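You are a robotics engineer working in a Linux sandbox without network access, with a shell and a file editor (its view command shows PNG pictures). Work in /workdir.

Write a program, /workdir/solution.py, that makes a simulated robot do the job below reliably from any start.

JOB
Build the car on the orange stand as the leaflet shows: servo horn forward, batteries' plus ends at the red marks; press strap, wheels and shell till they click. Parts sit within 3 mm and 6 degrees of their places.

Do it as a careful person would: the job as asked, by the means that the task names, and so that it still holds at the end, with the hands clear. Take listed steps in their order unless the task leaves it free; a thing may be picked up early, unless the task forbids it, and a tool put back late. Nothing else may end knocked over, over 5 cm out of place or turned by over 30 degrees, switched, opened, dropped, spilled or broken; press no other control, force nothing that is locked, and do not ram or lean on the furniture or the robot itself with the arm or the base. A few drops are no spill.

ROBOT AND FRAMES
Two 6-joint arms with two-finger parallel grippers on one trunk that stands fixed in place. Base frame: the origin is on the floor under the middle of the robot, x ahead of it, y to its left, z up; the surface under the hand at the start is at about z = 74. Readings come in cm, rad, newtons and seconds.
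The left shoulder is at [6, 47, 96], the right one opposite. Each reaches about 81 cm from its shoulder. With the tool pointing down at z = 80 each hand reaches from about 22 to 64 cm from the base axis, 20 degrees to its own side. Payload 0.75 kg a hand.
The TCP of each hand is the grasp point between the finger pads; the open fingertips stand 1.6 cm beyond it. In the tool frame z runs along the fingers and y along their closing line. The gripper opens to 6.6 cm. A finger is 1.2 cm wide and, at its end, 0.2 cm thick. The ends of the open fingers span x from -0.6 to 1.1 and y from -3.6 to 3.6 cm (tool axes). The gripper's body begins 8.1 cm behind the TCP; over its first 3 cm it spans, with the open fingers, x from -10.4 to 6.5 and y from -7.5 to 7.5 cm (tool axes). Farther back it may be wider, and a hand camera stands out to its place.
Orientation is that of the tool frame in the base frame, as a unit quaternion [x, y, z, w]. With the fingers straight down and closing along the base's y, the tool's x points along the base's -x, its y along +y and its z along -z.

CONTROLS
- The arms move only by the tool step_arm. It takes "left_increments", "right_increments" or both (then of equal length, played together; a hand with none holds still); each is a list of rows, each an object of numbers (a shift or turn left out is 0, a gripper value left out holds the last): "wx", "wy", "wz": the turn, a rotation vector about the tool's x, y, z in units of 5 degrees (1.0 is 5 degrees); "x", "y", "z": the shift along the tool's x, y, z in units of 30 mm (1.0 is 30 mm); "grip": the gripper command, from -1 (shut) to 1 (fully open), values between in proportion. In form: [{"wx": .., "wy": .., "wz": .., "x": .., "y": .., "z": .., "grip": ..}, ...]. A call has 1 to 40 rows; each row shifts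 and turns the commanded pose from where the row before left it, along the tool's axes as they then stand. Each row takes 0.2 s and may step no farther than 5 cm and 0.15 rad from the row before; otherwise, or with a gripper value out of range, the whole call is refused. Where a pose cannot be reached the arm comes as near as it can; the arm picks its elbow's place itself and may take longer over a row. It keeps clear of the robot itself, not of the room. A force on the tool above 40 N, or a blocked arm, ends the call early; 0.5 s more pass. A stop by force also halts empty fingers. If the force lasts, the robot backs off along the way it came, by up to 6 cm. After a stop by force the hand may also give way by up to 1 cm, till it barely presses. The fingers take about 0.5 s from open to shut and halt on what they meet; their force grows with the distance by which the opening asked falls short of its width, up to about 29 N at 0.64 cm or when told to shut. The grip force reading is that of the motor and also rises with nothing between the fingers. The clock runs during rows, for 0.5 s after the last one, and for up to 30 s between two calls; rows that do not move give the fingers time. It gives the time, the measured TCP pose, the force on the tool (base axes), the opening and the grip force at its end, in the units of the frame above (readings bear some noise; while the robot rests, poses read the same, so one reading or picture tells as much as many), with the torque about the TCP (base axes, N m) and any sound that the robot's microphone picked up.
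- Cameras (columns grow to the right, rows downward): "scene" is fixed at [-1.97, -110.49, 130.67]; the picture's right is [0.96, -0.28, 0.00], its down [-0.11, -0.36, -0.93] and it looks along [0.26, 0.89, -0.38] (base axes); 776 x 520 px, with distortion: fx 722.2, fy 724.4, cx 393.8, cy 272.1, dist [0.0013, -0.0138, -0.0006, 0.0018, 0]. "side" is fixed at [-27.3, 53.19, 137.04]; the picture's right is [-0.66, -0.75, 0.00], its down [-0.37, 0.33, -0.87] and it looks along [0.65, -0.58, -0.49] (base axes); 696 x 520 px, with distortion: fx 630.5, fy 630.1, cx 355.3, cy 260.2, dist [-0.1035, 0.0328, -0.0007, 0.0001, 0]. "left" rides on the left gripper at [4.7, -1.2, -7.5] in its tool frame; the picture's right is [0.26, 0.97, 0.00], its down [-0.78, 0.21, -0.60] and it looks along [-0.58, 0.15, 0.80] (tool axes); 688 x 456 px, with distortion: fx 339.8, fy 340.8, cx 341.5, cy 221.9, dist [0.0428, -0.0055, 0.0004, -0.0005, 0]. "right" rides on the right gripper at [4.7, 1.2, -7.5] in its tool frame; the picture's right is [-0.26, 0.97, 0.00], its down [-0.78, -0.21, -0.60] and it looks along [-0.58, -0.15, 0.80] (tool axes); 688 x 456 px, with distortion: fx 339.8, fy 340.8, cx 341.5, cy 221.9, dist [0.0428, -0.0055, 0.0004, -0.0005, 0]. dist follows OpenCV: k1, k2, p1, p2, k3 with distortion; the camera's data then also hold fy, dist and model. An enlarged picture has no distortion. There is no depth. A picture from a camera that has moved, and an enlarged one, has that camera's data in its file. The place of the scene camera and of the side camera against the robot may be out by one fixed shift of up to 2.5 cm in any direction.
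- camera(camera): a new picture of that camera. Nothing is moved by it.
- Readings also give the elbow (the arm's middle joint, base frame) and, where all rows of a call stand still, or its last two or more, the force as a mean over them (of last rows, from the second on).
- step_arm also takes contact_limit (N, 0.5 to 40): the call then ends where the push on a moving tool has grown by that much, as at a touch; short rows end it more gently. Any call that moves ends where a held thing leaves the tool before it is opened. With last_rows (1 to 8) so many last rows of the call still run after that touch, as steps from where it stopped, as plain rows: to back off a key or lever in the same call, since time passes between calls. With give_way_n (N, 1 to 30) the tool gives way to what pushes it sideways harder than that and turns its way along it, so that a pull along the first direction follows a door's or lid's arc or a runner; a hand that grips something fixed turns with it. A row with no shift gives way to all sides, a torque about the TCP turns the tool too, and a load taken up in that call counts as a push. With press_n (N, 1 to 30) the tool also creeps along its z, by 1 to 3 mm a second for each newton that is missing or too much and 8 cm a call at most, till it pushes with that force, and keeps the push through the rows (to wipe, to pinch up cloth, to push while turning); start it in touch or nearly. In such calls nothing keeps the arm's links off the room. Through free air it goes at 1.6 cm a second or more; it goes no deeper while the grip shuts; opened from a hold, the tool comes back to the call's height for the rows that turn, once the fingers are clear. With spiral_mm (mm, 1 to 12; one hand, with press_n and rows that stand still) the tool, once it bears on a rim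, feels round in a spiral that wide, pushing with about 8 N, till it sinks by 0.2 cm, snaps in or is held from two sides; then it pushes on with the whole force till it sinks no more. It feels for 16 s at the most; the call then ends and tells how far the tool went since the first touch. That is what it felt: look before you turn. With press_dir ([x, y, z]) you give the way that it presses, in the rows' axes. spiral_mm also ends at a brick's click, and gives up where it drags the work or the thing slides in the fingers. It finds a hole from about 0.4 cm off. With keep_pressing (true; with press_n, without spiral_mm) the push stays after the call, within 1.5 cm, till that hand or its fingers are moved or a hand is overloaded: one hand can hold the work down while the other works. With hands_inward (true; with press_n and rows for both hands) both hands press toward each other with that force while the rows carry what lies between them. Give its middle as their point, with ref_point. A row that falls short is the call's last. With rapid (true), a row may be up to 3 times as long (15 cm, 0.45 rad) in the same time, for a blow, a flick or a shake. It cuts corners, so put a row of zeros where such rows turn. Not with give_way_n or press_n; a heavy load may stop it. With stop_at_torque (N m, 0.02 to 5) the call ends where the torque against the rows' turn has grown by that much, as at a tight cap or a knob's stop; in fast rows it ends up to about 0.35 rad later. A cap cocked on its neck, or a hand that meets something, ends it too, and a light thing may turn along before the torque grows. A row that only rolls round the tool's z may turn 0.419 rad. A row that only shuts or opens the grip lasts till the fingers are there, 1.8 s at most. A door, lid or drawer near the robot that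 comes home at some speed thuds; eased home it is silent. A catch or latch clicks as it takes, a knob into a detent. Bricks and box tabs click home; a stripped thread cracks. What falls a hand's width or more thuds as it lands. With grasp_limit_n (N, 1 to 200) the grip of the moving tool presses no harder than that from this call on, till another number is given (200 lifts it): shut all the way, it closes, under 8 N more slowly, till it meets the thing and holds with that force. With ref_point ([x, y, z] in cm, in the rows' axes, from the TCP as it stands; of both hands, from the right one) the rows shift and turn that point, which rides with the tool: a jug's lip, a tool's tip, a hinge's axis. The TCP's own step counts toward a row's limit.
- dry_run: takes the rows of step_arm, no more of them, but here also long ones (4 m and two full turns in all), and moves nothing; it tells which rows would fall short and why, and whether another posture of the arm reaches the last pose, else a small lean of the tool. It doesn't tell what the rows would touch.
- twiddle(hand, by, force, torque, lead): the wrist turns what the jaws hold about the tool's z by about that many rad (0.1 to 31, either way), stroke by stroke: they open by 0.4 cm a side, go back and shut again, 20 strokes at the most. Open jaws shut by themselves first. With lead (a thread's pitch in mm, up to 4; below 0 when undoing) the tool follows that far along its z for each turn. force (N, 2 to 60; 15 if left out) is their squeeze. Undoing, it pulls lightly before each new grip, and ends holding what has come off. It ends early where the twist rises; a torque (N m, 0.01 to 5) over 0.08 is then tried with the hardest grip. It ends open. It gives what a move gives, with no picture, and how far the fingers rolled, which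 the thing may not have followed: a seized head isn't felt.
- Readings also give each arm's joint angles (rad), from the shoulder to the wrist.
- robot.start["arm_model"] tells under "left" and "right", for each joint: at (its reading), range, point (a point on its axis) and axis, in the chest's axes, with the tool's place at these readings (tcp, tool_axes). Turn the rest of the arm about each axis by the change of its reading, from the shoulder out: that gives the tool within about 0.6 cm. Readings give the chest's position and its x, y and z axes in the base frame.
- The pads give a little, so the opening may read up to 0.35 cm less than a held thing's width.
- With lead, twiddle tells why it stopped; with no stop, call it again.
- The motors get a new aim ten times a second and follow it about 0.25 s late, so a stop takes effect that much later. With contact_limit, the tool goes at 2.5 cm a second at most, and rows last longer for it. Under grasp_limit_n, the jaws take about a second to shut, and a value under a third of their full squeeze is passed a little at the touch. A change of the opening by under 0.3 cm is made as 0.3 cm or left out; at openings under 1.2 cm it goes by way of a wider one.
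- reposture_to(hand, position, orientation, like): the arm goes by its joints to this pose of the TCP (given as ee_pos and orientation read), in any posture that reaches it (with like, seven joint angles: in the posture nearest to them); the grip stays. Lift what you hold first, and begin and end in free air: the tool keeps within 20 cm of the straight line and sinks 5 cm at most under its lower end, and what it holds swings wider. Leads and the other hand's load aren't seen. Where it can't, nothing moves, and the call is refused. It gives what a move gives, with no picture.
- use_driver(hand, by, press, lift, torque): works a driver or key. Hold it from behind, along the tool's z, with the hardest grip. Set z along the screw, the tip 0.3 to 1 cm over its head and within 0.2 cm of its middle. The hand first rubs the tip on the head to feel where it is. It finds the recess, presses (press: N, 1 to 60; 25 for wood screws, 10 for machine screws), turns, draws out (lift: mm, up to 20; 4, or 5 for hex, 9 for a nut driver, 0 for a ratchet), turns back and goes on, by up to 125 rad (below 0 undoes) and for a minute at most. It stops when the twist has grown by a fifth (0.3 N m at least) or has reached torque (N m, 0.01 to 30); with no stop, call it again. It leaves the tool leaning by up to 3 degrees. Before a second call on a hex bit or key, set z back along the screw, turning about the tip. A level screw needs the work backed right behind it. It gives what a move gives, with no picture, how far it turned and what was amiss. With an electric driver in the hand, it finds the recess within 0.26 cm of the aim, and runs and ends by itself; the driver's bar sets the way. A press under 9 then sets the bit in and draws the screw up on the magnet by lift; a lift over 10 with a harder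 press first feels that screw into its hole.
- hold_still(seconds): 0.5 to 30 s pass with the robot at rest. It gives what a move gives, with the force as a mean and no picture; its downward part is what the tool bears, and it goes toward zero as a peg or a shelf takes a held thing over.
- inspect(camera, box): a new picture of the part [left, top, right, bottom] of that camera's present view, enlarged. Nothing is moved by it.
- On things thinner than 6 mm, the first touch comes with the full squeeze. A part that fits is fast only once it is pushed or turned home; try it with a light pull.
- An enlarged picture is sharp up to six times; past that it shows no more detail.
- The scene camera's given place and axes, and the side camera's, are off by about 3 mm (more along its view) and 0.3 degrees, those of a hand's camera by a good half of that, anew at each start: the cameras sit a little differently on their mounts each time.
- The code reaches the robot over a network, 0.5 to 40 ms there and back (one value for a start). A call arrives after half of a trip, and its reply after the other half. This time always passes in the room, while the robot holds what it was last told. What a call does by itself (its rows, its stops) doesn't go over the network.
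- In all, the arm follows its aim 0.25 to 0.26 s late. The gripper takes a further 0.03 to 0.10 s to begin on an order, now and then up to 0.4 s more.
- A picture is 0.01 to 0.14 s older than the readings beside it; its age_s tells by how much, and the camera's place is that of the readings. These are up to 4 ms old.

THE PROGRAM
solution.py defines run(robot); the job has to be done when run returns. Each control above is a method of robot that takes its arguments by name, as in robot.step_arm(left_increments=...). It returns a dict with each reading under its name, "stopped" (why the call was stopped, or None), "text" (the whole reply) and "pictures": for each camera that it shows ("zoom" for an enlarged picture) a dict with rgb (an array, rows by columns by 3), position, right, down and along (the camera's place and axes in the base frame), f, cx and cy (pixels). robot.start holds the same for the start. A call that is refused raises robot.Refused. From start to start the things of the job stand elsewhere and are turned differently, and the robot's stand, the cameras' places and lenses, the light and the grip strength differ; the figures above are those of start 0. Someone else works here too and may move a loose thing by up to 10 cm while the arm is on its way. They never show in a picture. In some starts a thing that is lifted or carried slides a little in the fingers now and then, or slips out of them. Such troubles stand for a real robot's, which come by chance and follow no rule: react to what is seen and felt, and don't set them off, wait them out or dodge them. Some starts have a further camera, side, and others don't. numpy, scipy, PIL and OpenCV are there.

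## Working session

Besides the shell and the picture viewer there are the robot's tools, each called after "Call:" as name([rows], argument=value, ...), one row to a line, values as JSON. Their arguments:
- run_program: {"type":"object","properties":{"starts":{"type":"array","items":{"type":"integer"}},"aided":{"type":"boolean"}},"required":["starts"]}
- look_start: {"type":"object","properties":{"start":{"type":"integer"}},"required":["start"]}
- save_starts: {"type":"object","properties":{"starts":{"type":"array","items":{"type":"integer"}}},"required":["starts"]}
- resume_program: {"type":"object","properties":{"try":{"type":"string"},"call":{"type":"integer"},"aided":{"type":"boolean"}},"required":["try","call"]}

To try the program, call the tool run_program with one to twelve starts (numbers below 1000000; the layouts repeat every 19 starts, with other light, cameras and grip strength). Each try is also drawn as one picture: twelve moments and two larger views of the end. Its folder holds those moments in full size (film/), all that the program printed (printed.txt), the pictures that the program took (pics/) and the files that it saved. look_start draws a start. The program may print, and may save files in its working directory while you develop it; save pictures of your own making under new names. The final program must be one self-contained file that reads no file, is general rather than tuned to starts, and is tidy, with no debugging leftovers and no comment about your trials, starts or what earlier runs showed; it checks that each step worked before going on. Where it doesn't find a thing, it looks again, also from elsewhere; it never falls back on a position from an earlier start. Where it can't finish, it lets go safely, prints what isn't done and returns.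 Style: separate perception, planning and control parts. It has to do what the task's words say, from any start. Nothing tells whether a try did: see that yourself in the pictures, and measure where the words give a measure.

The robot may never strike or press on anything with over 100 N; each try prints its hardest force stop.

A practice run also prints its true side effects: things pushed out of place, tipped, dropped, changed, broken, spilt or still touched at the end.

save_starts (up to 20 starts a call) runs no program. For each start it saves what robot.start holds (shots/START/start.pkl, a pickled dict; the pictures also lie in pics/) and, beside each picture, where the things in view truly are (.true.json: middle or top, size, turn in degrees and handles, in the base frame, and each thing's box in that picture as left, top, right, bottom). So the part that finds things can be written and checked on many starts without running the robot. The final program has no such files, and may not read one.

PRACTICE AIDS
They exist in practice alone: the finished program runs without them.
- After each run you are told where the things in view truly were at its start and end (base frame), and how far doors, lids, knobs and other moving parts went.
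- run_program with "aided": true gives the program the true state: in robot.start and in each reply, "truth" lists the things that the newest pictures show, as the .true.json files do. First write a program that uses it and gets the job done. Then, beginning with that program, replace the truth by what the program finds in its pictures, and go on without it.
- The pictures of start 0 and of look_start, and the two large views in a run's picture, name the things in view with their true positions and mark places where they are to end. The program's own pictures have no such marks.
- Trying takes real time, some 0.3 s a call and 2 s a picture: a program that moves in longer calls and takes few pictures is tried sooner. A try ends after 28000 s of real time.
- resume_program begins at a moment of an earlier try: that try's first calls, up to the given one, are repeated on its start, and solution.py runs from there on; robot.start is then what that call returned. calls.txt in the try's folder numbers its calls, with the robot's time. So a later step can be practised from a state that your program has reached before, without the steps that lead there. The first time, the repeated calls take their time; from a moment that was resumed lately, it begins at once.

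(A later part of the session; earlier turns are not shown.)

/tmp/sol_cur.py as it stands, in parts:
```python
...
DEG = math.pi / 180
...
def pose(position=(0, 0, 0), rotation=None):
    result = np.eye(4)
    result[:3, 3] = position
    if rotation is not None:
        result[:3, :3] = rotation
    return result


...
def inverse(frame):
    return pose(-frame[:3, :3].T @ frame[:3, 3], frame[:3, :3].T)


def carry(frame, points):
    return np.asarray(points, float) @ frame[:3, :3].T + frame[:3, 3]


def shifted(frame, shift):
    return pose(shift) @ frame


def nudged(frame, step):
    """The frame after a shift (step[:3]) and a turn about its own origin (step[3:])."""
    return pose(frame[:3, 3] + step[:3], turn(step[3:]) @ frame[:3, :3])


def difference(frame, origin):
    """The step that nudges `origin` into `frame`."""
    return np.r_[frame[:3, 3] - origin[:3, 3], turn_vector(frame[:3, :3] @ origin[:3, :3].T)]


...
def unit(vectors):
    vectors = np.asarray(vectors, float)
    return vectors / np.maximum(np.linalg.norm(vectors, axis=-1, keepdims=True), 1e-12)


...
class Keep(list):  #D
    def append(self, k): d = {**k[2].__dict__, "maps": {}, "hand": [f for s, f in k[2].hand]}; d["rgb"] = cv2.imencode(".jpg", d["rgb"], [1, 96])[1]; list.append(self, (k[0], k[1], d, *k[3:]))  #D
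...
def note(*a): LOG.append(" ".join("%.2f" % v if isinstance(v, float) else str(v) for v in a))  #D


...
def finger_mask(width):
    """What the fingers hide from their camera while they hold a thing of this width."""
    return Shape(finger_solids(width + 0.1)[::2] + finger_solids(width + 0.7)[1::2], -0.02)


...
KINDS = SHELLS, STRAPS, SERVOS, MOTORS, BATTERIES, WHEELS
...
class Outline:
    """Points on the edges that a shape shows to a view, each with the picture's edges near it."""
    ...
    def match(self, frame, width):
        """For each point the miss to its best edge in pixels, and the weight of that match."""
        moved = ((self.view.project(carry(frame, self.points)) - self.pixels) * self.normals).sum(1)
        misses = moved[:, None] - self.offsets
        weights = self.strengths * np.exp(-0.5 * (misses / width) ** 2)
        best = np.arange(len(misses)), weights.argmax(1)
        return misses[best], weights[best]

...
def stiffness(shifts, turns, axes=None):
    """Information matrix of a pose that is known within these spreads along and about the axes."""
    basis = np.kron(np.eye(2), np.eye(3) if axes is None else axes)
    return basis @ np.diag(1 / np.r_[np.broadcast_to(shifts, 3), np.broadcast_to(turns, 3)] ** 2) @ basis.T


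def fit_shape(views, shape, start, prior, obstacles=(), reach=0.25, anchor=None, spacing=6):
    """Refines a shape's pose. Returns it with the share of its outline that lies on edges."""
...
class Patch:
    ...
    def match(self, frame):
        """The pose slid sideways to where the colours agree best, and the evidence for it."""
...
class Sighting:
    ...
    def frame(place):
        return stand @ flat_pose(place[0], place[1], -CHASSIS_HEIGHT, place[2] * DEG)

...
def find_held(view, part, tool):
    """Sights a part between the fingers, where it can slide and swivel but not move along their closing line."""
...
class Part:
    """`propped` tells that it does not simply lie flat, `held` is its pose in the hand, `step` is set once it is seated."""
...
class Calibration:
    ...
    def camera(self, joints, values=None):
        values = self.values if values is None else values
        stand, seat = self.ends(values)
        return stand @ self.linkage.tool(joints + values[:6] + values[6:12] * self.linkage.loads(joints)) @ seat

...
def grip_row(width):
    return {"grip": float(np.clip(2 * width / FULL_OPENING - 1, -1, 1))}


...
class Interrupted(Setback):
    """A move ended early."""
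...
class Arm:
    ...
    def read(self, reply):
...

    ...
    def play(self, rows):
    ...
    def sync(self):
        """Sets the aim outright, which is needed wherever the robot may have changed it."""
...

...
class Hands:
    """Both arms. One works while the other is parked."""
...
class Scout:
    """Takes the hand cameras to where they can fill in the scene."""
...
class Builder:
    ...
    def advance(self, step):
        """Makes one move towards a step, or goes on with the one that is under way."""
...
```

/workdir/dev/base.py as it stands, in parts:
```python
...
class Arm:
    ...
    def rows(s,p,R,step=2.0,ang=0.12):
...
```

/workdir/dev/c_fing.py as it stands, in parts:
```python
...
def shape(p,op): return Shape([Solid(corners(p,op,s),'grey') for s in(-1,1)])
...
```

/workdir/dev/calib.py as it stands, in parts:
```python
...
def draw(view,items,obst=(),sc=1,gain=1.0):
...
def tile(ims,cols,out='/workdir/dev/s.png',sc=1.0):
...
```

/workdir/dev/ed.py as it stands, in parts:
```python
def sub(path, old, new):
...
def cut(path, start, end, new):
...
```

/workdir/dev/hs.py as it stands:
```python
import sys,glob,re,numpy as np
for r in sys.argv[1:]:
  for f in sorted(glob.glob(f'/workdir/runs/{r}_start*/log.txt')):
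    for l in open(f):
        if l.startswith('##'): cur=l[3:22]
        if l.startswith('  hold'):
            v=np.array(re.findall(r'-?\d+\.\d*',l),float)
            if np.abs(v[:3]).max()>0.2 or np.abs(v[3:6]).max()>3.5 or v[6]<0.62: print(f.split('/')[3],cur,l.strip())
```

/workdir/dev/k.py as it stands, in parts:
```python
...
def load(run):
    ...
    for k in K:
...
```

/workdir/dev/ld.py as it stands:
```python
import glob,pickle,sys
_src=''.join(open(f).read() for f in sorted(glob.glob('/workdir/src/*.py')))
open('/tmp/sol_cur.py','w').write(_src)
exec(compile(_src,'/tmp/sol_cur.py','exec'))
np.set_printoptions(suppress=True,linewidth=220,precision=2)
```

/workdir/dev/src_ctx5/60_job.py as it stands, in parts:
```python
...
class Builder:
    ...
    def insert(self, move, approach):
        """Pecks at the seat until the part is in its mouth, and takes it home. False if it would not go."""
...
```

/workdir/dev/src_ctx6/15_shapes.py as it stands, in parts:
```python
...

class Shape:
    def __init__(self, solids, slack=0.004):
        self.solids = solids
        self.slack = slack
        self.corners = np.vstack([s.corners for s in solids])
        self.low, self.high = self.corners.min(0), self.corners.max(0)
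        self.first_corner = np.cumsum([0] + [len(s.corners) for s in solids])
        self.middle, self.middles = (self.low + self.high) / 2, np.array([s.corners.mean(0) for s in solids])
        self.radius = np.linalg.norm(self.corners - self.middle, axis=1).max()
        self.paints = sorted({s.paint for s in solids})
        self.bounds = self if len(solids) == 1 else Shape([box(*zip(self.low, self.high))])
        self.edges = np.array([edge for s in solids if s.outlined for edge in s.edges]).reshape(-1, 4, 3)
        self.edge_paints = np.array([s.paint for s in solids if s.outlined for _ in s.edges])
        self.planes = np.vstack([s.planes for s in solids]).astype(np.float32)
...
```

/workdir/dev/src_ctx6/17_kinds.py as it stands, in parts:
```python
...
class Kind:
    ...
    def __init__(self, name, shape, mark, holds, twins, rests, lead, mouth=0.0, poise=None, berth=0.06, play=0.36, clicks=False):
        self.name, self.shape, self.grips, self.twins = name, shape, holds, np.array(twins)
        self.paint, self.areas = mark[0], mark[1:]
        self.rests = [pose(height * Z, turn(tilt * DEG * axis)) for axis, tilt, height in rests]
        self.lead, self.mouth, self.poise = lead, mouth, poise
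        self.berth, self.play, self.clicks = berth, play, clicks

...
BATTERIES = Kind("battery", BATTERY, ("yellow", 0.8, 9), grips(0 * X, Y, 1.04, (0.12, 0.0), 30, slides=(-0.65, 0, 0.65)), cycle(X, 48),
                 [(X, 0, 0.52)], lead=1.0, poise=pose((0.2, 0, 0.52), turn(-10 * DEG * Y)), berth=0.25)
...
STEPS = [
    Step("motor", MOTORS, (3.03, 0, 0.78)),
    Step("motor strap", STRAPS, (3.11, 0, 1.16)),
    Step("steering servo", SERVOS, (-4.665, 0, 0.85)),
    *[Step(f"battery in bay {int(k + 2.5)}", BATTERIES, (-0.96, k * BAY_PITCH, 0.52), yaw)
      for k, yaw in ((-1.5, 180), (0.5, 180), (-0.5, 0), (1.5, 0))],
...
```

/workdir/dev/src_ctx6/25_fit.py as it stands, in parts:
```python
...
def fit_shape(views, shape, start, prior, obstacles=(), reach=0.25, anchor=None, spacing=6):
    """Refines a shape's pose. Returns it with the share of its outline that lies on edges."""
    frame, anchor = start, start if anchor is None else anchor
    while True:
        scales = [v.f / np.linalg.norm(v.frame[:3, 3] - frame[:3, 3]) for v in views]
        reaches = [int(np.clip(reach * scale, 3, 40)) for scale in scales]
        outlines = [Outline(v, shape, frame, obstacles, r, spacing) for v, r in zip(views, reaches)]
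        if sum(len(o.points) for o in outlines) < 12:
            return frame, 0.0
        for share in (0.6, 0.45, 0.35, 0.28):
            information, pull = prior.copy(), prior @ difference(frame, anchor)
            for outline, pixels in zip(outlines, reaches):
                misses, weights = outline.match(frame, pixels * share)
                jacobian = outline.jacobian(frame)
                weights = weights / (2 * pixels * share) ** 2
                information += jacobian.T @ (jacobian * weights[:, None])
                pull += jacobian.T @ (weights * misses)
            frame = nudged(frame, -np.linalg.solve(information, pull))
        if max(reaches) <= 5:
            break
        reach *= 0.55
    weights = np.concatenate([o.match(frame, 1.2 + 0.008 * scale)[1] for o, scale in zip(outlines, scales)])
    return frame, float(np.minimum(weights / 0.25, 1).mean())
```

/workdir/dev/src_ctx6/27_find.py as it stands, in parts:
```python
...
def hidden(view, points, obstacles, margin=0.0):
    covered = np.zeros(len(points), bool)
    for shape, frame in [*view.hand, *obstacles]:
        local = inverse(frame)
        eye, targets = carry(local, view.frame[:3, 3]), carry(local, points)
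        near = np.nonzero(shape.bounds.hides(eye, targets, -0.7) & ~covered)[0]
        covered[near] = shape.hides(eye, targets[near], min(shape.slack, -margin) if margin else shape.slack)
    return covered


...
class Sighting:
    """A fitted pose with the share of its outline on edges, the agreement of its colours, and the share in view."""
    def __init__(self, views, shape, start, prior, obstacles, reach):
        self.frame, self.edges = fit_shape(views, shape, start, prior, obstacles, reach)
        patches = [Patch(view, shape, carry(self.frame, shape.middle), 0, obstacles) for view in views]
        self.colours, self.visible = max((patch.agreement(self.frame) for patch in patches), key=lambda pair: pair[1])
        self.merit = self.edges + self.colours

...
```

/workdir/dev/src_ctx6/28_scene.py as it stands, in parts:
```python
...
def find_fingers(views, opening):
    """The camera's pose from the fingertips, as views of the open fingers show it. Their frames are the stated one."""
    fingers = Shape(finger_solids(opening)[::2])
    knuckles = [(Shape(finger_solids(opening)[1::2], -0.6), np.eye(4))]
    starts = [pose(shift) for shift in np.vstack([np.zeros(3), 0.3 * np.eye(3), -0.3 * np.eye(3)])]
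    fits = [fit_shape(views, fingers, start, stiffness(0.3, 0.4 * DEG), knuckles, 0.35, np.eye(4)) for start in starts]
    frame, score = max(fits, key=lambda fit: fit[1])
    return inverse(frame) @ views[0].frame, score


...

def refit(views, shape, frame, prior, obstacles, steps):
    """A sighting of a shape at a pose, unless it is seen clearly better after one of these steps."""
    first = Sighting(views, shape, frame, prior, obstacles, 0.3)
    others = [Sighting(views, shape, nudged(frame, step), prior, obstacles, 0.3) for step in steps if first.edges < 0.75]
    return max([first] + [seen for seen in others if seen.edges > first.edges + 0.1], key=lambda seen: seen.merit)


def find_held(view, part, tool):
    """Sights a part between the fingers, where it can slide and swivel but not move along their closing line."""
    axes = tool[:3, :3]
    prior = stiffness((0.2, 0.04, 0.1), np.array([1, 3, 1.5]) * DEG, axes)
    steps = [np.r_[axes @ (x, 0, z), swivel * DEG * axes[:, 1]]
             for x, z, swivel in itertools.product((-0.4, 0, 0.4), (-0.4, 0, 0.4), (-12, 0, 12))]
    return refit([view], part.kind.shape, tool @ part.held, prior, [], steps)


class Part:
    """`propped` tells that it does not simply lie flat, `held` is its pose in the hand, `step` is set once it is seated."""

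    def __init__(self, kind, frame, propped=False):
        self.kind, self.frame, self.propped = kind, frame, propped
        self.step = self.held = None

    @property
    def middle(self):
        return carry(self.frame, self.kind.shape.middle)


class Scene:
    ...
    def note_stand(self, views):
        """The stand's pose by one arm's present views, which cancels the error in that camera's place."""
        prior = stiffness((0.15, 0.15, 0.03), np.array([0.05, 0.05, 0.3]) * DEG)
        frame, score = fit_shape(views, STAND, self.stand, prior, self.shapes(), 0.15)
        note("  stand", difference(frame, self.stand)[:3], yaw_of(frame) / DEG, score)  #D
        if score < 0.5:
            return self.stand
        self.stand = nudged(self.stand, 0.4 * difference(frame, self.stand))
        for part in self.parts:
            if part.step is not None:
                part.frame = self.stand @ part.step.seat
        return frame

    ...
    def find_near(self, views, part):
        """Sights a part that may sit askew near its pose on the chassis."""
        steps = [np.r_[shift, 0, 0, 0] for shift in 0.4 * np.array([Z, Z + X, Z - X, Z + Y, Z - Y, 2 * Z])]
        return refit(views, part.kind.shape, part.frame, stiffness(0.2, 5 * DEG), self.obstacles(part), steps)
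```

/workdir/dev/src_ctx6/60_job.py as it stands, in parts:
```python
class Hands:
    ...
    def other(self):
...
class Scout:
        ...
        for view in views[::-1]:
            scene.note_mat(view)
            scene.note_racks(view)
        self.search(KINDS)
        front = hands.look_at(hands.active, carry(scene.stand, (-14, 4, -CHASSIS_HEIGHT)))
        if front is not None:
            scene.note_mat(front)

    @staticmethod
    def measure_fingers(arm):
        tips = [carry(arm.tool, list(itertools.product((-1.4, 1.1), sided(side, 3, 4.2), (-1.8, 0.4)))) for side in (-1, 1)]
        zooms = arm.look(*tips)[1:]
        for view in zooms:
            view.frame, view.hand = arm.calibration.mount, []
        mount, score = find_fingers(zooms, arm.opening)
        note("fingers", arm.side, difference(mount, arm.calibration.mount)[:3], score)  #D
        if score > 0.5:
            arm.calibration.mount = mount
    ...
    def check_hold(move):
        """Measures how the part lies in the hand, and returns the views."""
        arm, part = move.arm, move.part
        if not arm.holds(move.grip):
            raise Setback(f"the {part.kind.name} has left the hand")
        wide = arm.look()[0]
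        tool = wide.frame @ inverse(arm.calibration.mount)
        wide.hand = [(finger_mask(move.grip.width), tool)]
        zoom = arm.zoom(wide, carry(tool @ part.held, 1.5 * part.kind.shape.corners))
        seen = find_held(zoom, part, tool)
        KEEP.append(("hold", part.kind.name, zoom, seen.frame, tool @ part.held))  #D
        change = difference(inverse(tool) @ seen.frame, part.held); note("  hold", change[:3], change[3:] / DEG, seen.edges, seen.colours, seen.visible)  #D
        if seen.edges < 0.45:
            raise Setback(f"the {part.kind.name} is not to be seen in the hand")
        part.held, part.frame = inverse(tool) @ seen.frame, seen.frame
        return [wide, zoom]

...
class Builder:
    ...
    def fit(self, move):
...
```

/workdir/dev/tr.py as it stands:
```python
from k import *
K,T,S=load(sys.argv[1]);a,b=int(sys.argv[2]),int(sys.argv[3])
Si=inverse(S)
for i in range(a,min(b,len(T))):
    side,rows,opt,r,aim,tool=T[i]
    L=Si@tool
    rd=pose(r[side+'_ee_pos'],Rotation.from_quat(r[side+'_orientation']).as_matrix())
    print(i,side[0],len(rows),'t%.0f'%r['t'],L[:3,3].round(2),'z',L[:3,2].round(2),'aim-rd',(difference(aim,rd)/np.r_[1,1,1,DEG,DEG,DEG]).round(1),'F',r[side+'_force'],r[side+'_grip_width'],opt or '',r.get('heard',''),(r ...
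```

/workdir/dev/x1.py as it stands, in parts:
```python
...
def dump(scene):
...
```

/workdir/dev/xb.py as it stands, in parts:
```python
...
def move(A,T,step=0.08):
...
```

View /workdir/dev/s.png

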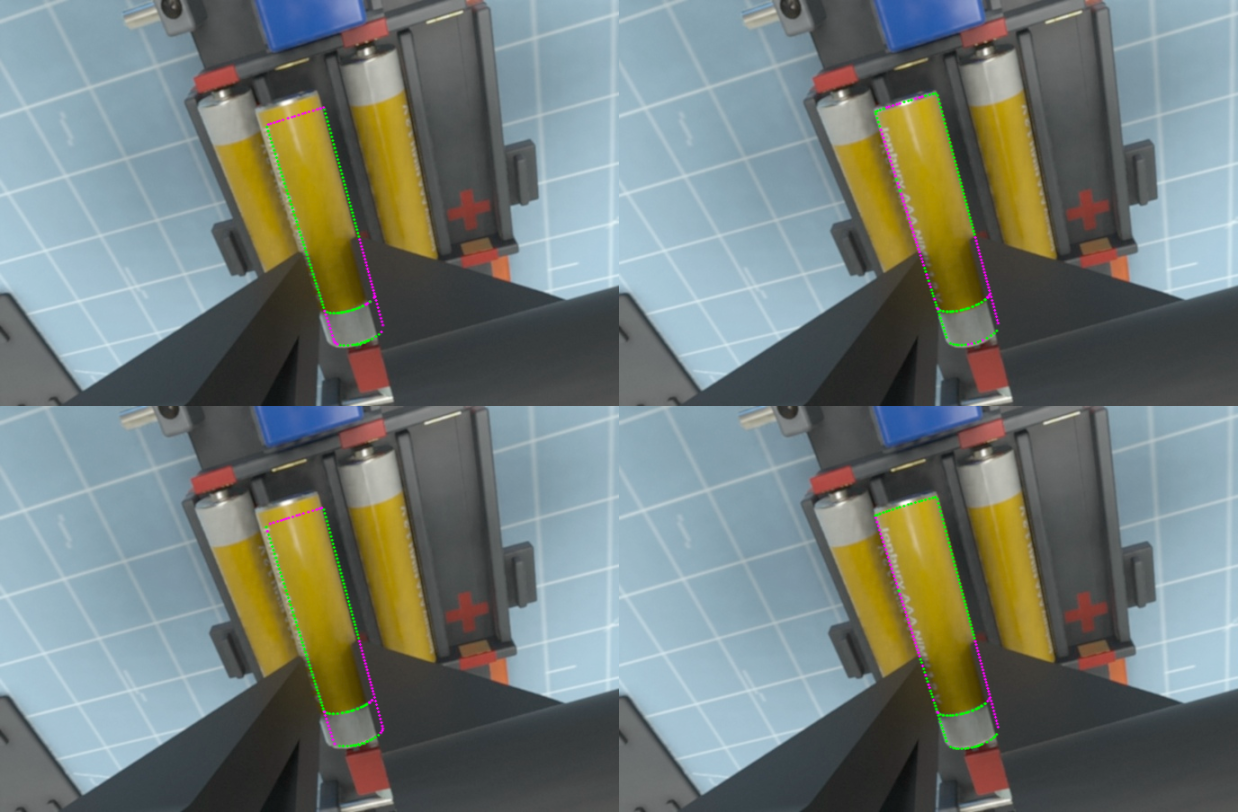

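```bash
cd /workdir/dev; python hs.py 020 021 022 023 024 025 026 027 028 | cut -c1-150; sed -n 345,392p ../runs/028_start106/log.txt | cut -c1-150; python tr.py 028_start106 543 550
```

```text
023_start1 battery in bay 4 ri hold [-0.51 -0.03  0.31] [ -0.13 -10.64  -1.36] 0.61 0.78 0.36
023_start1 battery in bay 4 ri hold [-0.56 -0.   -0.02] [-0.06  3.   -0.66] 0.58 0.38 0.39
023_start17 battery in bay 3 ri hold [ 0.01 -0.01 -0.04] [-0.04 -3.65  0.09] 0.89 0.53 0.34
023_start17 battery in bay 4 ri hold [ 0.49 -0.02 -0.02] [  0.05 -12.91  -1.01] 0.83 -0.37 0.17
023_start17 battery in bay 4 ri hold [0.5  0.01 0.37] [ -0.02 -15.77   0.07] 0.45 0.01 0.29
023_start17 battery in bay 4 ri hold [-0.47  0.03  0.38] [  0.03 -20.25   1.2 ] 0.64 0.75 0.20
023_start4 motor left False fr hold [ 0.01  0.   -0.04] [-0.65  9.83 -0.54] 0.64 0.47 0.93
023_start4 motor right True fr hold [ 0.01  0.01 -0.06] [ 0.67 -4.41  0.27] 0.81 0.55 0.92
023_start4 battery in bay 1 ri hold [-0.14 -0.01 -0.03] [ 0.04 -6.42 -0.19] 0.89 0.07 0.34
023_start4 battery in bay 2 ri hold [-0.13  0.01  0.  ] [ 0.01 -8.12 -0.28] 0.81 0.68 0.37
025_start1 motor strap left Fa hold [-0.23 -0.   -0.02] [-0.18  0.18 -0.34] 0.94 0.69 0.93
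025_start17 motor right True fr hold [-0.11  0.02  0.08] [-0.08 -4.64 -0.04] 0.73 0.38 0.99
025_start17 motor strap left Tr hold [-0.01 -0.01  0.22] [-0.1  -0.83 -0.24] 0.88 0.96 0.94
025_start4 motor left False fr hold [0.   0.02 0.06] [-0.2   4.03 -0.56] 0.59 0.46 0.99
026_start1 motor left False fr hold [-0.04  0.02  0.05] [-0.11  2.32 -0.09] 0.60 0.62 0.99
026_start4 motor left False fr hold [-0.    0.02  0.05] [ 0.17  3.6  -1.3 ] 0.60 0.45 0.99
026_start4 body shell left Fal hold [-0.34  0.02  0.49] [ 0.18 -0.71 -0.06] 0.77 0.60 0.60
026_start9 battery in bay 1 ri hold [-0.1  -0.04 -0.23] [ 0.09  0.18 -0.1 ] 0.90 0.35 0.98
027_start96 motor strap left Fa hold [-0.09 -0.   -0.01] [-0.01  0.21  0.04] 0.01 -0.54 0.95
027_start96 battery in bay 4 ri hold [-0.06 -0.02  0.04] [ 0.04 -4.3   0.27] 0.75 0.52 0.98
027_start97 motor left False fr hold [0.02 0.05 0.02] [-0.13  3.21 -0.37] 0.60 0.46 0.99
027_start97 body shell left Fal hold [0.14 0.02 0.36] [0.91 1.87 0.28] 0.68 0.57 0.66
028_start102 battery in bay 4 ri hold [ 0.04  0.   -0.09] [ 0.   -4.48 -0.08] 0.83 0.27 0.98
028_start105 steering servo righ hold [0.03 0.01 0.28] [ 0.01 -1.78  0.07] 0.84 0.36 0.96
028_start106 motor right False f hold [-0.16  0.07  0.28] [ 0.91 -0.48  0.66] 0.82 0.67 0.98
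028_start106 steering servo righ hold [-0.07 -0.05  0.21] [ 0.04  2.67 -0.56] 0.77 0.59 0.93
028_start106 battery in bay 2 ri hold [-0.33 -0.    0.49] [-0.03 -2.68 -0.64] 0.75 0.52 0.97
028_start106 battery in bay 2 ri hold [-0.27  0.01  0.51] [-0.03 -2.57 -0.58] 0.74 0.48 0.97
028_start106 battery in bay 2 ri hold [ 0.2   0.   -0.36] [0.04 0.87 0.16] 0.82 0.51 0.98
    settle [-0.07 -0.05  0.  ]
  grasp 2.38 2.48 from 4.28 [-0.08 -0.07 -0.01]
  hold [-0.03 -0.01  0.07] [-0.14  0.94  0.16] 0.87 0.72 0.99
  stand [ 0.03  0.01 -0.  ] 0.32 0.86
  room 0.61 0.09
    peck [0.   0.17 0.04] [array([-0.08, -0.02, -0.03]), array([-0.07,  0.01, -0.01])]
    push [-0.04  0.01  0.04] [-6.6, 1.2, -2.5] 
    press 8 [-0.06 -0.01  0.05] [6.2, 15.9, -1.6] 
    press 11 [-0.03 -0.1   0.04] [10.6, 22.1, -1.7] snap
## body shell left False from [36.54 15.8  74.  ] to [35. -1. 74.] cost 2.78 call 535
   see shell [36.61 15.8  74.  ] yaw -121 up 1.00  0.91 0.75 0.65
    settle [-0.06  0.21  0.11]
    settle [-0.02  0.04 -0.08]
    settle [-0.02  0.01 -0.07]
  grasp 4.44 4.63 from 6.43 [-0.03  0.01 -0.09]
!! Interrupted stopped in row 14 (left hand): the held thing left the tool; the commanded pose is now the measured one call 548
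 search ['shell'] [37.   8.5] left True
   see shell [39.61  9.99 74.  ] yaw -170 up 1.00  0.97 0.65 1.00
## body shell left False from [39.61  9.99 74.  ] to [35. -1. 74.] cost 2.73 call 550
   see shell [39.6   9.99 74.  ] yaw -170 up 1.00  0.92 0.57 0.65
    settle [-0.12 -0.05 -0.08]
    settle [-0.17 -0.03 -0.07]
    settle [ 0.    0.02 -0.06]
    settle [-0.    0.09 -0.05]
  grasp 4.44 4.63 from 6.43 [-0.    0.07 -0.08]
  hold [0.04 0.01 0.03] [0.66 0.49 0.21] 0.70 0.52 0.59
    settle [ 0.08 -0.    0.01]
    settle [ 0.08 -0.01  0.  ]
## body shell right True from [34.98 -0.92 74.  ] to [ 37.2  -14.97  79.23] cost 0.61 call 571
   see shell [34.93 -0.89 74.  ] yaw 90 up 1.00  0.93 0.66 0.55
    settle [-0.22 -0.11 -0.27]
    settle [0.17 0.14 0.27]
    settle [-0.04  0.01 -0.09]
    settle [ 0.02 -0.07 -0.09]
  grasp 4.44 4.63 from 6.43 [-0.01 -0.04 -0.1 ]
  hold [0.02 0.   0.04] [-0.37 -0.48  0.17] 0.90 0.70 0.50
  stand [0. 0. 0.] 0.12 0.00
  room 1.14 0.08
    peck [0.01 0.05 0.3 ] [array([-0.02,  0.01,  0.03]), array([0.09, 0.1 , 0.12])]
    push [-0.07 -0.03  0.07] [-5.9, -5.3, 5.7] 
    press 8 [-0.08 -0.03  0.04] [2.5, 2.4, 11.3] 
    press 11 [-0.07 -0.03 -0.08] [-0.5, -1.3, 11.8] snap
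543 l 8 t1080 [-1.06 29.96 -2.32] z [-0. -0. -1.] aim-rd [ 0.  -0.1  0.  -0.3 -0.3  0. ] F [4.2, -3.1, 5.1] 6.6   
544 l 1 t1081 [-1.04 29.94 -2.34] z [-0. -0. -1.] aim-rd [ 0.4 -0.4  1.2 -1.1 -1.  -0. ] F [2.9, -1.9, -2.4] 6.6   
545 l 1 t1082 [-1.03 29.95 -2.32] z [-0. -0. -1.] aim-rd [ 0.4 -0.4  1.2 -1.1 -1.  -0. ] F [4.6, -5.2, 0.7] 4.44   
546 l 8 t1084 [-0.97 29.96 -0.16] z [ 0. -0. -1.] aim-rd [ 0.3 -0.4  1.2 -1.1 -0.9  0.4] F [7.0, -7.6, -1.0] 4.44   
547 l 38 t1088 [-0.57 23.83 -0.  ] z [ 0.  0. -1.] aim-rd [ -1.7  -9.8   1.8   3.3  -0.5 -90.9] F [0.9, -1.3, 0.6] 0.0   
548 l 9 t1091 [-0.63 23.96  2.33] z [-0.    0.01 -1.  ] aim-rd [ 0.3 -0.4  1.6 -1.6 -1.3 -0.1] F [1.6, -3.2, -3.1] 0.0   
549 l 10 t1094 [-4.96 22.15 11.65] z [-0.  0. -1.] aim-rd [ 0.1 -0.1  1.6 -1.5 -1.   0.1] F [5.4, -7.5, 1.0] 6.6   
```

```bash
cd /workdir/dev; cat > x3.py <<'E'
"""dev harness: forced drops during carries"""
from xb import *
import traceback,ld,x1
CFG=dict(prob=1.0,kinds=None,seed=0)
def truth(robot,name):
    out={}
    for cam in ('scene','left','right'):
        for t in robot.camera(camera=cam).get('truth') or []:
            if name in t['name'].split()[-1]: out[tuple(t['centre'])]=(tuple(t['centre']),t.get('tilt'),t.get('turn'))
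    return list(out.values())
def run(robot):
    rng=np.random.default_rng(int(abs(robot.start['left_ee_pos'][0]*100))+CFG['seed']);done=set();box=[]
    travel=ld.Hands.travel;play=ld.Arm.play;advance=ld.Builder.advance;state={}
    def adv(self,step):
        state['step']=step;state['b']=self;state[step]=state.get(step,0)+1
        if state[step]>7 and self.move is None:
            note('@@ SKIP',step.title,truth(robot,step.kind.name))
            self.scene.parts=[p for p in self.scene.parts if p.kind is not step.kind or p.step or p.propped or step.kind is BATTERIES and p.frame[2,3]>74.8]
            p=Part(step.kind,self.scene.stand@step.seat);p.step=step;self.scene.parts.append(p);return
        advance(self,step)
    def trav(self,arm,goal,load=None,opening=None):
        step=state.get('step')
        if load is not None and step not in done and (CFG['kinds'] is None or step.kind.name in CFG['kinds']):
            done.add(step);state['arm']=rng.random()<CFG['prob']
        try: travel(self,arm,goal,load,opening)
        finally: state['arm']=False
    def pl(self,rows):
        if state.get('arm') and len(rows)>5:
            state['arm']=False;k=int(rng.integers(1,len(rows)-3));rows=[dict(r) for r in rows[:k+3]];w=self.opening
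            rows[k].update(grip_row(w+0.9));play(self,rows+[STILL]*3);self.sync();play(self,[grip_row(0)])
            note('@@ drop',state['step'].title,'tool',(inverse(state['b'].scene.stand)@self.tool)[:3,3],truth(robot,state['step'].kind.name))
            raise Interrupted('forced drop')
        play(self,rows)
    ld.Hands.travel=trav;ld.Arm.play=pl;ld.Builder.advance=adv;ld.Scout.LOOKS=7
    x1.run(robot)
E
cat > /workdir/solution.py <<'E'
import sys; sys.path.insert(0,'/workdir/dev')
from x3 import run
E
python -c "
import pickle,glob
import json
print(json.load(open(glob.glob('/workdir/shots/*/pics/*scene.true.json')[0]))[0] if glob.glob('/workdir/shots/*/pics/*scene.true.json') else glob.glob('/workdir/shots/0/*'))"
```

```text
Traceback (most recent call last):
  File "<string>", line 4, in <module>
    print(json.load(open(glob.glob('/workdir/shots/*/pics/*scene.true.json')[0]))[0] if glob.glob('/workdir/shots/*/pics/*scene.true.json') else glob.glob('/workdir/shots/0/*'))
          ~~~~~~~~~~~~~~~~~~~~~~~~~~~~~~~~~~~~~~~~~~~~~~~~~~~~~~~~~~~~~~~~~~~~~~~^^^
KeyError: 0
```

```bash
cd /workdir/dev; python -c "
import glob,json
d=json.load(open(glob.glob('/workdir/shots/*/pics/*scene.true.json')[0]));print(type(d),list(d)[:5]);v=list(d.values())[-1];print(v[:2] if isinstance(v,list) else v)"
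cat > h1.py <<'E'
from k import *
import ld
KD={k.name:k for k in KINDS}
def cases():
    for run in ['026_start4','026_start9','027_start96','027_start97','027_start100','028_start102','028_start103','028_start105','028_start106']:
        K,T,S=load(run)
        for i,k in enumerate(K):
            if k[0]=='hold': yield run,i,k
if __name__=='__main__':
    out=[]
    for run,i,k in cases():
        v=k[2];print(run,i,k[1],len(v.fingers),end='; ')
E
python h1.py | cut -c1-600
```

```text
<class 'dict'> ['time_s', 'things']
[{'name': 'club motor', 'centre': [42.9, 0.6, 74.8], 'size': [3.2, 2.0, 1.5], 'yaw': -5.0, 'tilt': 0, 'foot_top_z': [74.0, 75.5]}, {'name': 'steering servo', 'centre': [33.8, 1.3, 74.9], 'size': [1.6, 2.0, 1.9], 'yaw': -98.0, 'tilt': 0, 'foot_top_z': [74.0, 75.9], 'box': [363, 317, 378, 334]}]
026_start4 16 motor 1; 026_start4 18 motor 1; 026_start4 22 strap 1; 026_start4 24 servo 1; 026_start4 28 battery 1; 026_start4 32 battery 1; 026_start4 38 battery 1; 026_start4 46 battery 1; 026_start4 56 wheel 1; 026_start4 58 wheel 1; 026_start4 60 wheel 1; 026_start4 62 wheel 1; 026_start4 64 shell 1; 026_start4 66 shell 1; 026_start9 12 motor 1; 026_start9 16 strap 1; 026_start9 18 servo 1; 026_start9 22 battery 1; 026_start9 26 battery 1; 026_start9 32 battery 1; 026_start9 40 battery 1; 026_start9 50 wheel 1; 026_start9 52 wheel 1; 026_start9 54 wheel 1; 026_start9 56 wheel 1; 026_start
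```

```bash
cd /workdir/dev; sed -i "s/t.get('turn')/t.get('yaw')/" x3.py; cat > h1.py <<'E'
from k import *
import ld
KD={k.name:k for k in KINDS}
W=dict(motor=2,strap=2.43,servo=1.58,battery=1.04,wheel=2.48,shell=4.63)
def cases():
    for run in ['026_start4','026_start9','027_start97','027_start100','028_start102','028_start105','028_start106']:
        K,T,S=load(run)
        for i,k in enumerate(K):
            if k[0]=='hold':
                v=k[2];tool=v.fingers[0];w=W[k[1]];L=inverse(tool)@k[3]
                if k[1] in('servo','strap') and abs(L[1,0])>0.7: w={'servo':1.98,'strap':1.19}[k[1]]
                if k[1]=='motor' and abs(L[1,0])>0.7: w=3.41
                v.hand=[(finger_mask(w),tool)];ref=k[3]
                if run=='028_start106' and 38<=i<=48: 
                    if i in(38,44): good=inverse(tool)@k[4]
                    ref=tool@good
                if run=='026_start4' and i==64: ref=k[4]
                yield run,i,KD[k[1]],v,tool,ref
if __name__=='__main__':
    rng=np.random.default_rng(0);res={};t=time.time()
    for run,i,kind,v,tool,ref in cases():
        for j in range(2):
            p=Part(kind,ref);st=np.r_[rng.uniform(-.3,.3),0,-rng.uniform(0,.45),0,rng.uniform(-8,8)*DEG,0]*j
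            p.held=nudged(inverse(tool)@ref,st);s=find_held(v,p,tool);d=difference(inverse(tool)@s.frame,inverse(tool)@ref)
            e=np.linalg.norm(d[:3]);res.setdefault((kind.name,j),[]).append((e,s.edges))
            if e>0.2: print(run,i,kind.name,j,st[[0,2]],d[:3],d[4]/DEG,'%.2f'%s.edges)
    for k,v in res.items(): v=np.array(v);print(k,len(v),'err med %.2f >0.2: %d  edges min %.2f med %.2f'%(np.median(v[:,0]),(v[:,0]>0.2).sum(),v[:,1].min(),np.median(v[:,1])))
    print(time.time()-t)
E
python h1.py
```

```text
Traceback (most recent call last):
  File "/workdir/dev/h1.py", line 20, in <module>
    rng=np.random.default_rng(0);res={};t=time.time()
                                          ^^^^
NameError: name 'time' is not defined. Did you mean: 'tile'? Or did you forget to import 'time'?
```

```bash
cd /workdir/dev; sed -i 's/^import ld$/import ld,time/' h1.py; python h1.py
```

```text
026_start4 18 motor 1 [ 0.26 -0.37] [ 0.06  0.02 -0.2 ] -1.53334155253983 0.71
026_start4 64 shell 0 [-0. -0.] [-0.35  0.02  0.48] -0.8097615386331131 0.77
026_start4 64 shell 1 [-0.04 -0.28] [-0.55 -0.03  0.21] -6.114097488201589 0.64
026_start9 52 wheel 1 [-0.05 -0.37] [ 0.08 -0.   -0.19] 0.15572937425806754 0.81
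026_start9 54 wheel 1 [ 0.06 -0.38] [ 0.13  0.   -0.32] -4.353232918941243 0.76
027_start97 60 wheel 1 [ 0.16 -0.41] [ 0.13 -0.   -0.31] -4.6173202407134974 0.79
027_start97 71 shell 1 [-0.05 -0.39] [-0.11 -0.   -0.18] -2.563815898268742 0.77
027_start100 20 strap 1 [ 0.12 -0.37] [ 0.14  0.01 -0.2 ] 4.354826586243508 0.82
027_start100 36 battery 1 [ 0.26 -0.31] [ 0.13  0.03 -0.23] 1.7454575291117211 0.85
027_start100 62 shell 1 [-0.29 -0.07] [-0.09  0.01  0.18] -1.242784358303221 0.74
028_start102 50 battery 1 [ 0.25 -0.37] [ 0.09  0.05 -0.26] -2.107397836656539 0.80
028_start102 62 wheel 1 [ 0.13 -0.44] [ 0.13  0.   -0.28] -2.074172842790329 0.78
028_start105 22 servo 1 [-0.01 -0.12] [-0.12 -0.06  0.29] 4.324111012099612 0.86
028_start105 30 battery 1 [ 0.23 -0.4 ] [ 0.07  0.03 -0.38] -5.964363959056669 0.77
028_start105 62 shell 1 [ 0.23 -0.42] [-0.21 -0.02  0.2 ] -2.3877534819472017 0.71
028_start106 24 servo 1 [ 0.17 -0.37] [ 0.15  0.07 -0.33] -3.157321305448182 0.68
028_start106 38 battery 0 [-0. -0.] [-0.33  0.    0.49] -2.6918339822994937 0.77
028_start106 38 battery 1 [ 0.24 -0.2 ] [-0.13  0.    0.17] -13.244813890948977 0.69
028_start106 39 battery 0 [-0. -0.] [-0.13  0.01  0.18] -1.9170396466375812 0.79
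028_start106 39 battery 1 [-0.14 -0.39] [-0.12  0.01  0.18] -3.972513639804219 0.78
028_start106 40 battery 0 [ 0. -0.] [-0.13  0.01  0.19] -1.5854774167094545 0.79
028_start106 40 battery 1 [ 0.24 -0.08] [-0.2   0.02  0.32] -5.103074047745221 0.85
028_start106 41 battery 0 [-0. -0.] [-0.2   0.02  0.33] -0.5922121560069922 0.87
028_start106 41 battery 1 [-0.2  -0.36] [-0.16  0.03  0.2 ] 1.8241349865249892 0.80
028_start106 45 battery 0 [-0. -0.] [-0.29  0.02  0.51] -2.352748237596973 0.75
028_start106 46 battery 0 [-0. -0.] [-0.3  0.   0.5] -2.145059313371837 0.75
028_start106 47 battery 0 [ 0. -0.] [-0.28 -0.    0.48] -2.471797532343405 0.78
028_start106 48 battery 1 [ 0.09 -0.31] [-0.13 -0.03  0.2 ] -0.12419250068517655 0.71
028_start106 58 battery 1 [-0.07 -0.32] [ 0.04  0.05 -0.23] -3.5661874684000225 0.81
028_start106 79 shell 1 [ 0.06 -0.36] [-0.32 -0.03  0.32] -2.961886895615338 0.74
028_start106 81 shell 1 [-0.02 -0.37] [-0.22  0.02 -0.26] -5.018046310910627 0.56
('motor', 0) 11 err med 0.01 >0.2: 0  edges min 0.60 med 0.72
('motor', 1) 11 err med 0.11 >0.2: 1  edges min 0.60 med 0.72
('strap', 0) 9 err med 0.01 >0.2: 0  edges min 0.79 med 0.93
('strap', 1) 9 err med 0.06 >0.2: 1  edges min 0.77 med 0.86
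('servo', 0) 8 err med 0.04 >0.2: 0  edges min 0.76 med 0.83
('servo', 1) 8 err med 0.08 >0.2: 2  edges min 0.68 med 0.83
('battery', 0) 41 err med 0.03 >0.2: 7  edges min 0.66 med 0.84
('battery', 1) 41 err med 0.10 >0.2: 9  edges min 0.65 med 0.83
('wheel', 0) 29 err med 0.00 >0.2: 0  edges min 0.85 med 0.95
('wheel', 1) 29 err med 0.04 >0.2: 4  edges min 0.76 med 0.91
('shell', 0) 11 err med 0.02 >0.2: 1  edges min 0.69 med 0.88
('shell', 1) 11 err med 0.20 >0.2: 6  edges min 0.56 med 0.74
36.67123484611511
```

```bash
cd /workdir/dev; cat > h2.py <<'E'
from h1 import *
import pickle
def fine(v,shape,frame,pw):
    o=Outline(v,shape,frame,[],4,4);scale=v.f/np.linalg.norm(v.frame[:3,3]-frame[:3,3])
    if len(o.points)<12: return [0,0,0]
    w=o.match(frame,1.2+0.008*scale)[1];sat=np.minimum(w/0.25,1)
    al=o.normals@o.normals.T;dens=np.exp((al-1)*6).sum(1);b=dens**-pw;b/=b.sum()
    return sat.mean(),sat@b,np.minimum(w/0.5,1)@b
rows={}
for run,i,kind,v,tool,ref in cases():
    axes=tool[:3,:3];los=unit(carry(ref,kind.shape.middle)-v.frame[:3,3]);los-=(los@axes[:,1])*axes[:,1]
    out=[]
    for d in np.arange(-.6,.61,.15):
        pr=stiffness((0.2,0.04,0.2),np.array([1,3,1.5])*DEG,axes)+np.outer(np.r_[los,0,0,0],np.r_[los,0,0,0])/0.02**2
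        f,e=fit_shape([v],kind.shape,shifted(ref,d*los),pr,[],0.12);out.append(fine(v,kind.shape,f,0.8))
    rows.setdefault(kind.name,[]).append((run,i,np.array(out)))
pickle.dump(rows,open('/tmp/h2.pkl','wb'))
for k,r in rows.items():
    A=np.array([a for _,_,a in r])
    print(k)
    for m in range(3): print('  ',A[:,:,m].mean(0),'argmax',np.bincount(A[:,:,m].argmax(1),minlength=9))
for run,i,a in rows['battery']:
    if run=='028_start106' and i in (38,41,44,46): print(i,a.T)
E
python h2.py
```

```text
motor
   [0.53 0.58 0.65 0.7  0.72 0.69 0.64 0.59 0.55] argmax [0 0 1 3 6 1 0 0 0]
   [0.52 0.56 0.63 0.69 0.71 0.68 0.63 0.58 0.54] argmax [0 0 0 3 6 2 0 0 0]
   [0.36 0.38 0.44 0.49 0.5  0.48 0.45 0.41 0.38] argmax [0 0 0 3 8 0 0 0 0]
strap
   [0.66 0.68 0.74 0.88 0.91 0.85 0.78 0.73 0.72] argmax [0 0 0 1 7 1 0 0 0]
   [0.62 0.64 0.71 0.88 0.91 0.8  0.71 0.66 0.64] argmax [0 0 0 2 7 0 0 0 0]
   [0.53 0.55 0.59 0.76 0.81 0.69 0.62 0.57 0.56] argmax [0 0 0 2 7 0 0 0 0]
servo
   [0.58 0.64 0.7  0.77 0.82 0.81 0.75 0.67 0.58] argmax [0 0 0 0 5 3 0 0 0]
   [0.55 0.62 0.7  0.78 0.83 0.82 0.75 0.63 0.53] argmax [0 0 0 0 5 3 0 0 0]
   [0.46 0.52 0.59 0.64 0.72 0.69 0.62 0.5  0.43] argmax [0 0 0 0 6 2 0 0 0]
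battery
   [0.56 0.66 0.73 0.77 0.8  0.79 0.77 0.75 0.7 ] argmax [ 0  0  1  9 10 10  3  5  3]
   [0.59 0.68 0.74 0.78 0.82 0.8  0.77 0.74 0.69] argmax [ 0  0  1  9 14  9  5  2  1]
   [0.46 0.54 0.6  0.64 0.69 0.65 0.63 0.6  0.56] argmax [ 0  0  0  9 21  4  5  1  1]
wheel
   [0.7  0.76 0.82 0.94 0.95 0.93 0.85 0.79 0.74] argmax [ 0  0  0 11 14  4  0  0  0]
   [0.68 0.73 0.79 0.93 0.95 0.92 0.83 0.78 0.72] argmax [ 0  0  0 10 15  4  0  0  0]
   [0.47 0.52 0.57 0.69 0.77 0.7  0.62 0.57 0.51] argmax [ 0  0  0  0 28  1  0  0  0]
shell
   [0.41 0.49 0.6  0.76 0.8  0.79 0.66 0.55 0.55] argmax [0 0 0 0 5 4 0 0 2]
   [0.41 0.5  0.61 0.75 0.79 0.79 0.65 0.54 0.53] argmax [0 0 0 0 5 4 0 1 1]
   [0.33 0.4  0.5  0.65 0.7  0.67 0.54 0.45 0.44] argmax [0 0 0 0 8 1 0 0 2]
38 [[0.46 0.58 0.6  0.6  0.65 0.61 0.47 0.63 0.69]
 [0.51 0.63 0.63 0.65 0.72 0.67 0.47 0.54 0.6 ]
 [0.42 0.55 0.55 0.56 0.63 0.55 0.41 0.47 0.55]]
41 [[0.37 0.49 0.5  0.45 0.64 0.68 0.82 0.83 0.74]
 [0.41 0.55 0.56 0.51 0.7  0.71 0.83 0.82 0.68]
 [0.3  0.47 0.48 0.43 0.59 0.59 0.72 0.71 0.62]]
44 [[0.43 0.52 0.56 0.58 0.64 0.62 0.54 0.61 0.72]
 [0.46 0.57 0.6  0.64 0.71 0.68 0.58 0.62 0.68]
 [0.36 0.47 0.52 0.55 0.65 0.56 0.46 0.49 0.56]]
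46 [[0.48 0.45 0.48 0.59 0.63 0.64 0.63 0.75 0.74]
 [0.54 0.5  0.54 0.65 0.7  0.71 0.65 0.72 0.7 ]
 [0.43 0.42 0.46 0.56 0.62 0.57 0.56 0.6  0.6 ]]
```

```bash
cd /workdir/dev; python - <<'E'
from ed import *
sub('15_shapes.py','''class Shape:
    def __init__(self, solids, slack=0.004):
        self.solids = solids
        self.slack = slack
''','''class Shape:
    """`slack` is how deep a ray may graze it; with a `span` over 1 it also masks what shows against it."""

    def __init__(self, solids, slack=0.004, span=1):
        self.solids, self.slack, self.span = solids, slack, span
''')
sub('27_find.py','''        eye, targets = carry(local, view.frame[:3, 3]), carry(local, points)
''','''        eye = carry(local, view.frame[:3, 3])
        targets = eye + shape.span * (carry(local, points) - eye)
''')
sub('25_fit.py','''    """Refines a shape's pose. Returns it with the share of its outline that lies on edges."""''',
'''    """Refines a shape's pose. Returns it with the share of its outline that lies on edges, and with how crisply
    it does, where short sides count almost as much as long ones."""''')
sub('25_fit.py','return frame, 0.0','return frame, 0.0, 0.0')
sub('25_fit.py','''    return frame, float(np.minimum(weights / 0.25, 1).mean())''','''    rarity = np.concatenate([np.exp(6 * (o.normals @ o.normals.T - 1)).sum(1) ** -0.8 for o in outlines])
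    return frame, np.minimum(weights / 0.25, 1).mean(), np.average(np.minimum(weights / 0.5, 1), weights=rarity)''')
sub('27_find.py','self.frame, self.edges = fit_shape','self.frame, self.edges, self.crispness = fit_shape')
sub('28_scene.py','frame, score = max(fits','frame, score, _ = max(fits')
sub('28_scene.py','frame, score = fit_shape(views, STAND','frame, score, _ = fit_shape(views, STAND')
cut('28_scene.py','def refit(','class Part:','''def refit(views, shape, frame, prior, obstacles, steps):
    """A sighting of a shape near a pose, sought from each of these steps. The farther off, the crisper it has to be."""
    def merit(fit):
        step = difference(fit[0], frame)
        return fit[2] - 0.15 * (np.linalg.norm(step[:3]) + min(shape.radius, 2) * np.linalg.norm(step[3:]))

    best = max((fit_shape(views, shape, nudged(frame, step), prior, obstacles, 0.25) for step in steps), key=merit)
    return Sighting(views, shape, best[0], prior, obstacles, 0.05)


def find_held(view, part, tool):
    """Sights a part between the fingers, where it can slide and swivel but not move along their closing line."""
    axes = tool[:3, :3]
    prior = stiffness((0.2, 0.04, 0.12), np.array([1, 3, 1.5]) * DEG, axes)
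    steps = [np.r_[axes @ (x, 0, z), swivel * DEG * axes[:, 1]]
             for x, z, swivel in itertools.product((-0.3, 0, 0.3), (-0.25, 0, 0.25, 0.5), (-10, 0, 10))]
    return refit([view], part.kind.shape, tool @ part.held, prior, [], steps)


''')
sub('28_scene.py','0.4 * np.array([Z, Z + X','0.4 * np.array([0 * Z, Z, Z + X')
sub('60_job.py','''    @staticmethod
    def check_hold(move):''','''    def check_hold(self, move):''')
sub('60_job.py','''        wide.hand = [(finger_mask(move.grip.width), tool)]
''','''        fellows = [other.frame for other in self.scene.parts if other.kind is part.kind and other is not part]
        wide.hand = [(finger_mask(move.grip.width), tool)] + [(part.kind.backdrop, frame) for frame in fellows]
''')
sub('17_kinds.py','''        self.paint, self.areas = mark[0], mark[1:]
''','''        self.paint, self.areas = mark[0], mark[1:]
        self.backdrop = Shape(shape.solids, -0.08, span=4)
''')
E
python - <<'E'
import re
s=open('/workdir/dev/h1.py').read()
s=s.replace("v.hand=[(finger_mask(w),tool)];ref=k[3]","""v.hand=[(finger_mask(w),tool)];ref=k[3]
                if k[1]=='battery':
                    seats=[S@st.seat for st in STEPS[3:7]];n=np.argmin([np.linalg.norm((f-k[3])[:2,3]) for f in seats])
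                    v.hand+=[(BATTERIES.backdrop,f) for f in seats[:n]]""")
open('/workdir/dev/h1.py','w').write(s)
E
python h1.py
```

```text
026_start4 64 shell 0 [-0. -0.] [-0.34  0.02  0.49] -0.5676033113748077 0.75
026_start4 64 shell 1 [-0.04 -0.28] [-0.34  0.02  0.49] -0.552366055406436 0.75
027_start97 42 battery 1 [-0.26 -0.22] [ 0.14  0.01 -0.19] 2.939967174311523 0.75
027_start100 62 shell 1 [-0.29 -0.07] [-0.52 -0.02  0.66] -1.9063348922799852 0.77
028_start106 39 battery 0 [-0. -0.] [-0.15 -0.    0.22] -1.7922908729579223 0.83
028_start106 40 battery 0 [ 0. -0.] [-0.17 -0.    0.26] -1.7748127316224438 0.81
028_start106 41 battery 1 [-0.2  -0.36] [-0.15  0.01  0.23] -1.9909204564661074 0.84
028_start106 42 battery 0 [-0. -0.] [-0.18 -0.03  0.28] -0.9942199914520098 0.60
028_start106 42 battery 1 [-0.09 -0.1 ] [-0.17 -0.03  0.26] -3.0594156244139836 0.57
028_start106 48 battery 0 [-0. -0.] [-0.13 -0.04  0.22] -1.655291538077079 0.68
028_start106 48 battery 1 [ 0.09 -0.31] [-0.14 -0.04  0.22] -0.8421137631648158 0.68
028_start106 58 battery 1 [-0.07 -0.32] [ 0.04  0.04 -0.2 ] -2.5738978276812787 0.82
('motor', 0) 11 err med 0.02 >0.2: 0  edges min 0.63 med 0.72
('motor', 1) 11 err med 0.07 >0.2: 0  edges min 0.63 med 0.73
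('strap', 0) 9 err med 0.04 >0.2: 0  edges min 0.82 med 0.93
('strap', 1) 9 err med 0.04 >0.2: 0  edges min 0.80 med 0.93
('servo', 0) 8 err med 0.05 >0.2: 0  edges min 0.75 med 0.84
('servo', 1) 8 err med 0.06 >0.2: 0  edges min 0.75 med 0.83
('battery', 0) 41 err med 0.04 >0.2: 4  edges min 0.60 med 0.83
('battery', 1) 41 err med 0.04 >0.2: 5  edges min 0.57 med 0.84
('wheel', 0) 29 err med 0.01 >0.2: 0  edges min 0.85 med 0.95
('wheel', 1) 29 err med 0.01 >0.2: 0  edges min 0.85 med 0.95
('shell', 0) 11 err med 0.02 >0.2: 1  edges min 0.67 med 0.87
('shell', 1) 11 err med 0.03 >0.2: 2  edges min 0.68 med 0.84
97.21172833442688
```

```bash
cd /workdir/dev; python - <<'E'
from h1 import *
ims=[]
for run,i,kind,v,tool,ref in cases():
    if (run,i) in [('026_start4',64),('027_start100',62),('028_start106',40)]:
        p=Part(kind,ref);p.held=nudged(inverse(tool)@ref,np.r_[-.29,0,-.07,0,0,0]*(i==62));s=find_held(v,p,tool)
        ims+=[draw(v,[(kind.shape,s.frame)],gain=1.3),draw(v,[(kind.shape,ref)],gain=1.3)]
tile(ims,2,sc=.9)
E
```

```text
(no output)
```

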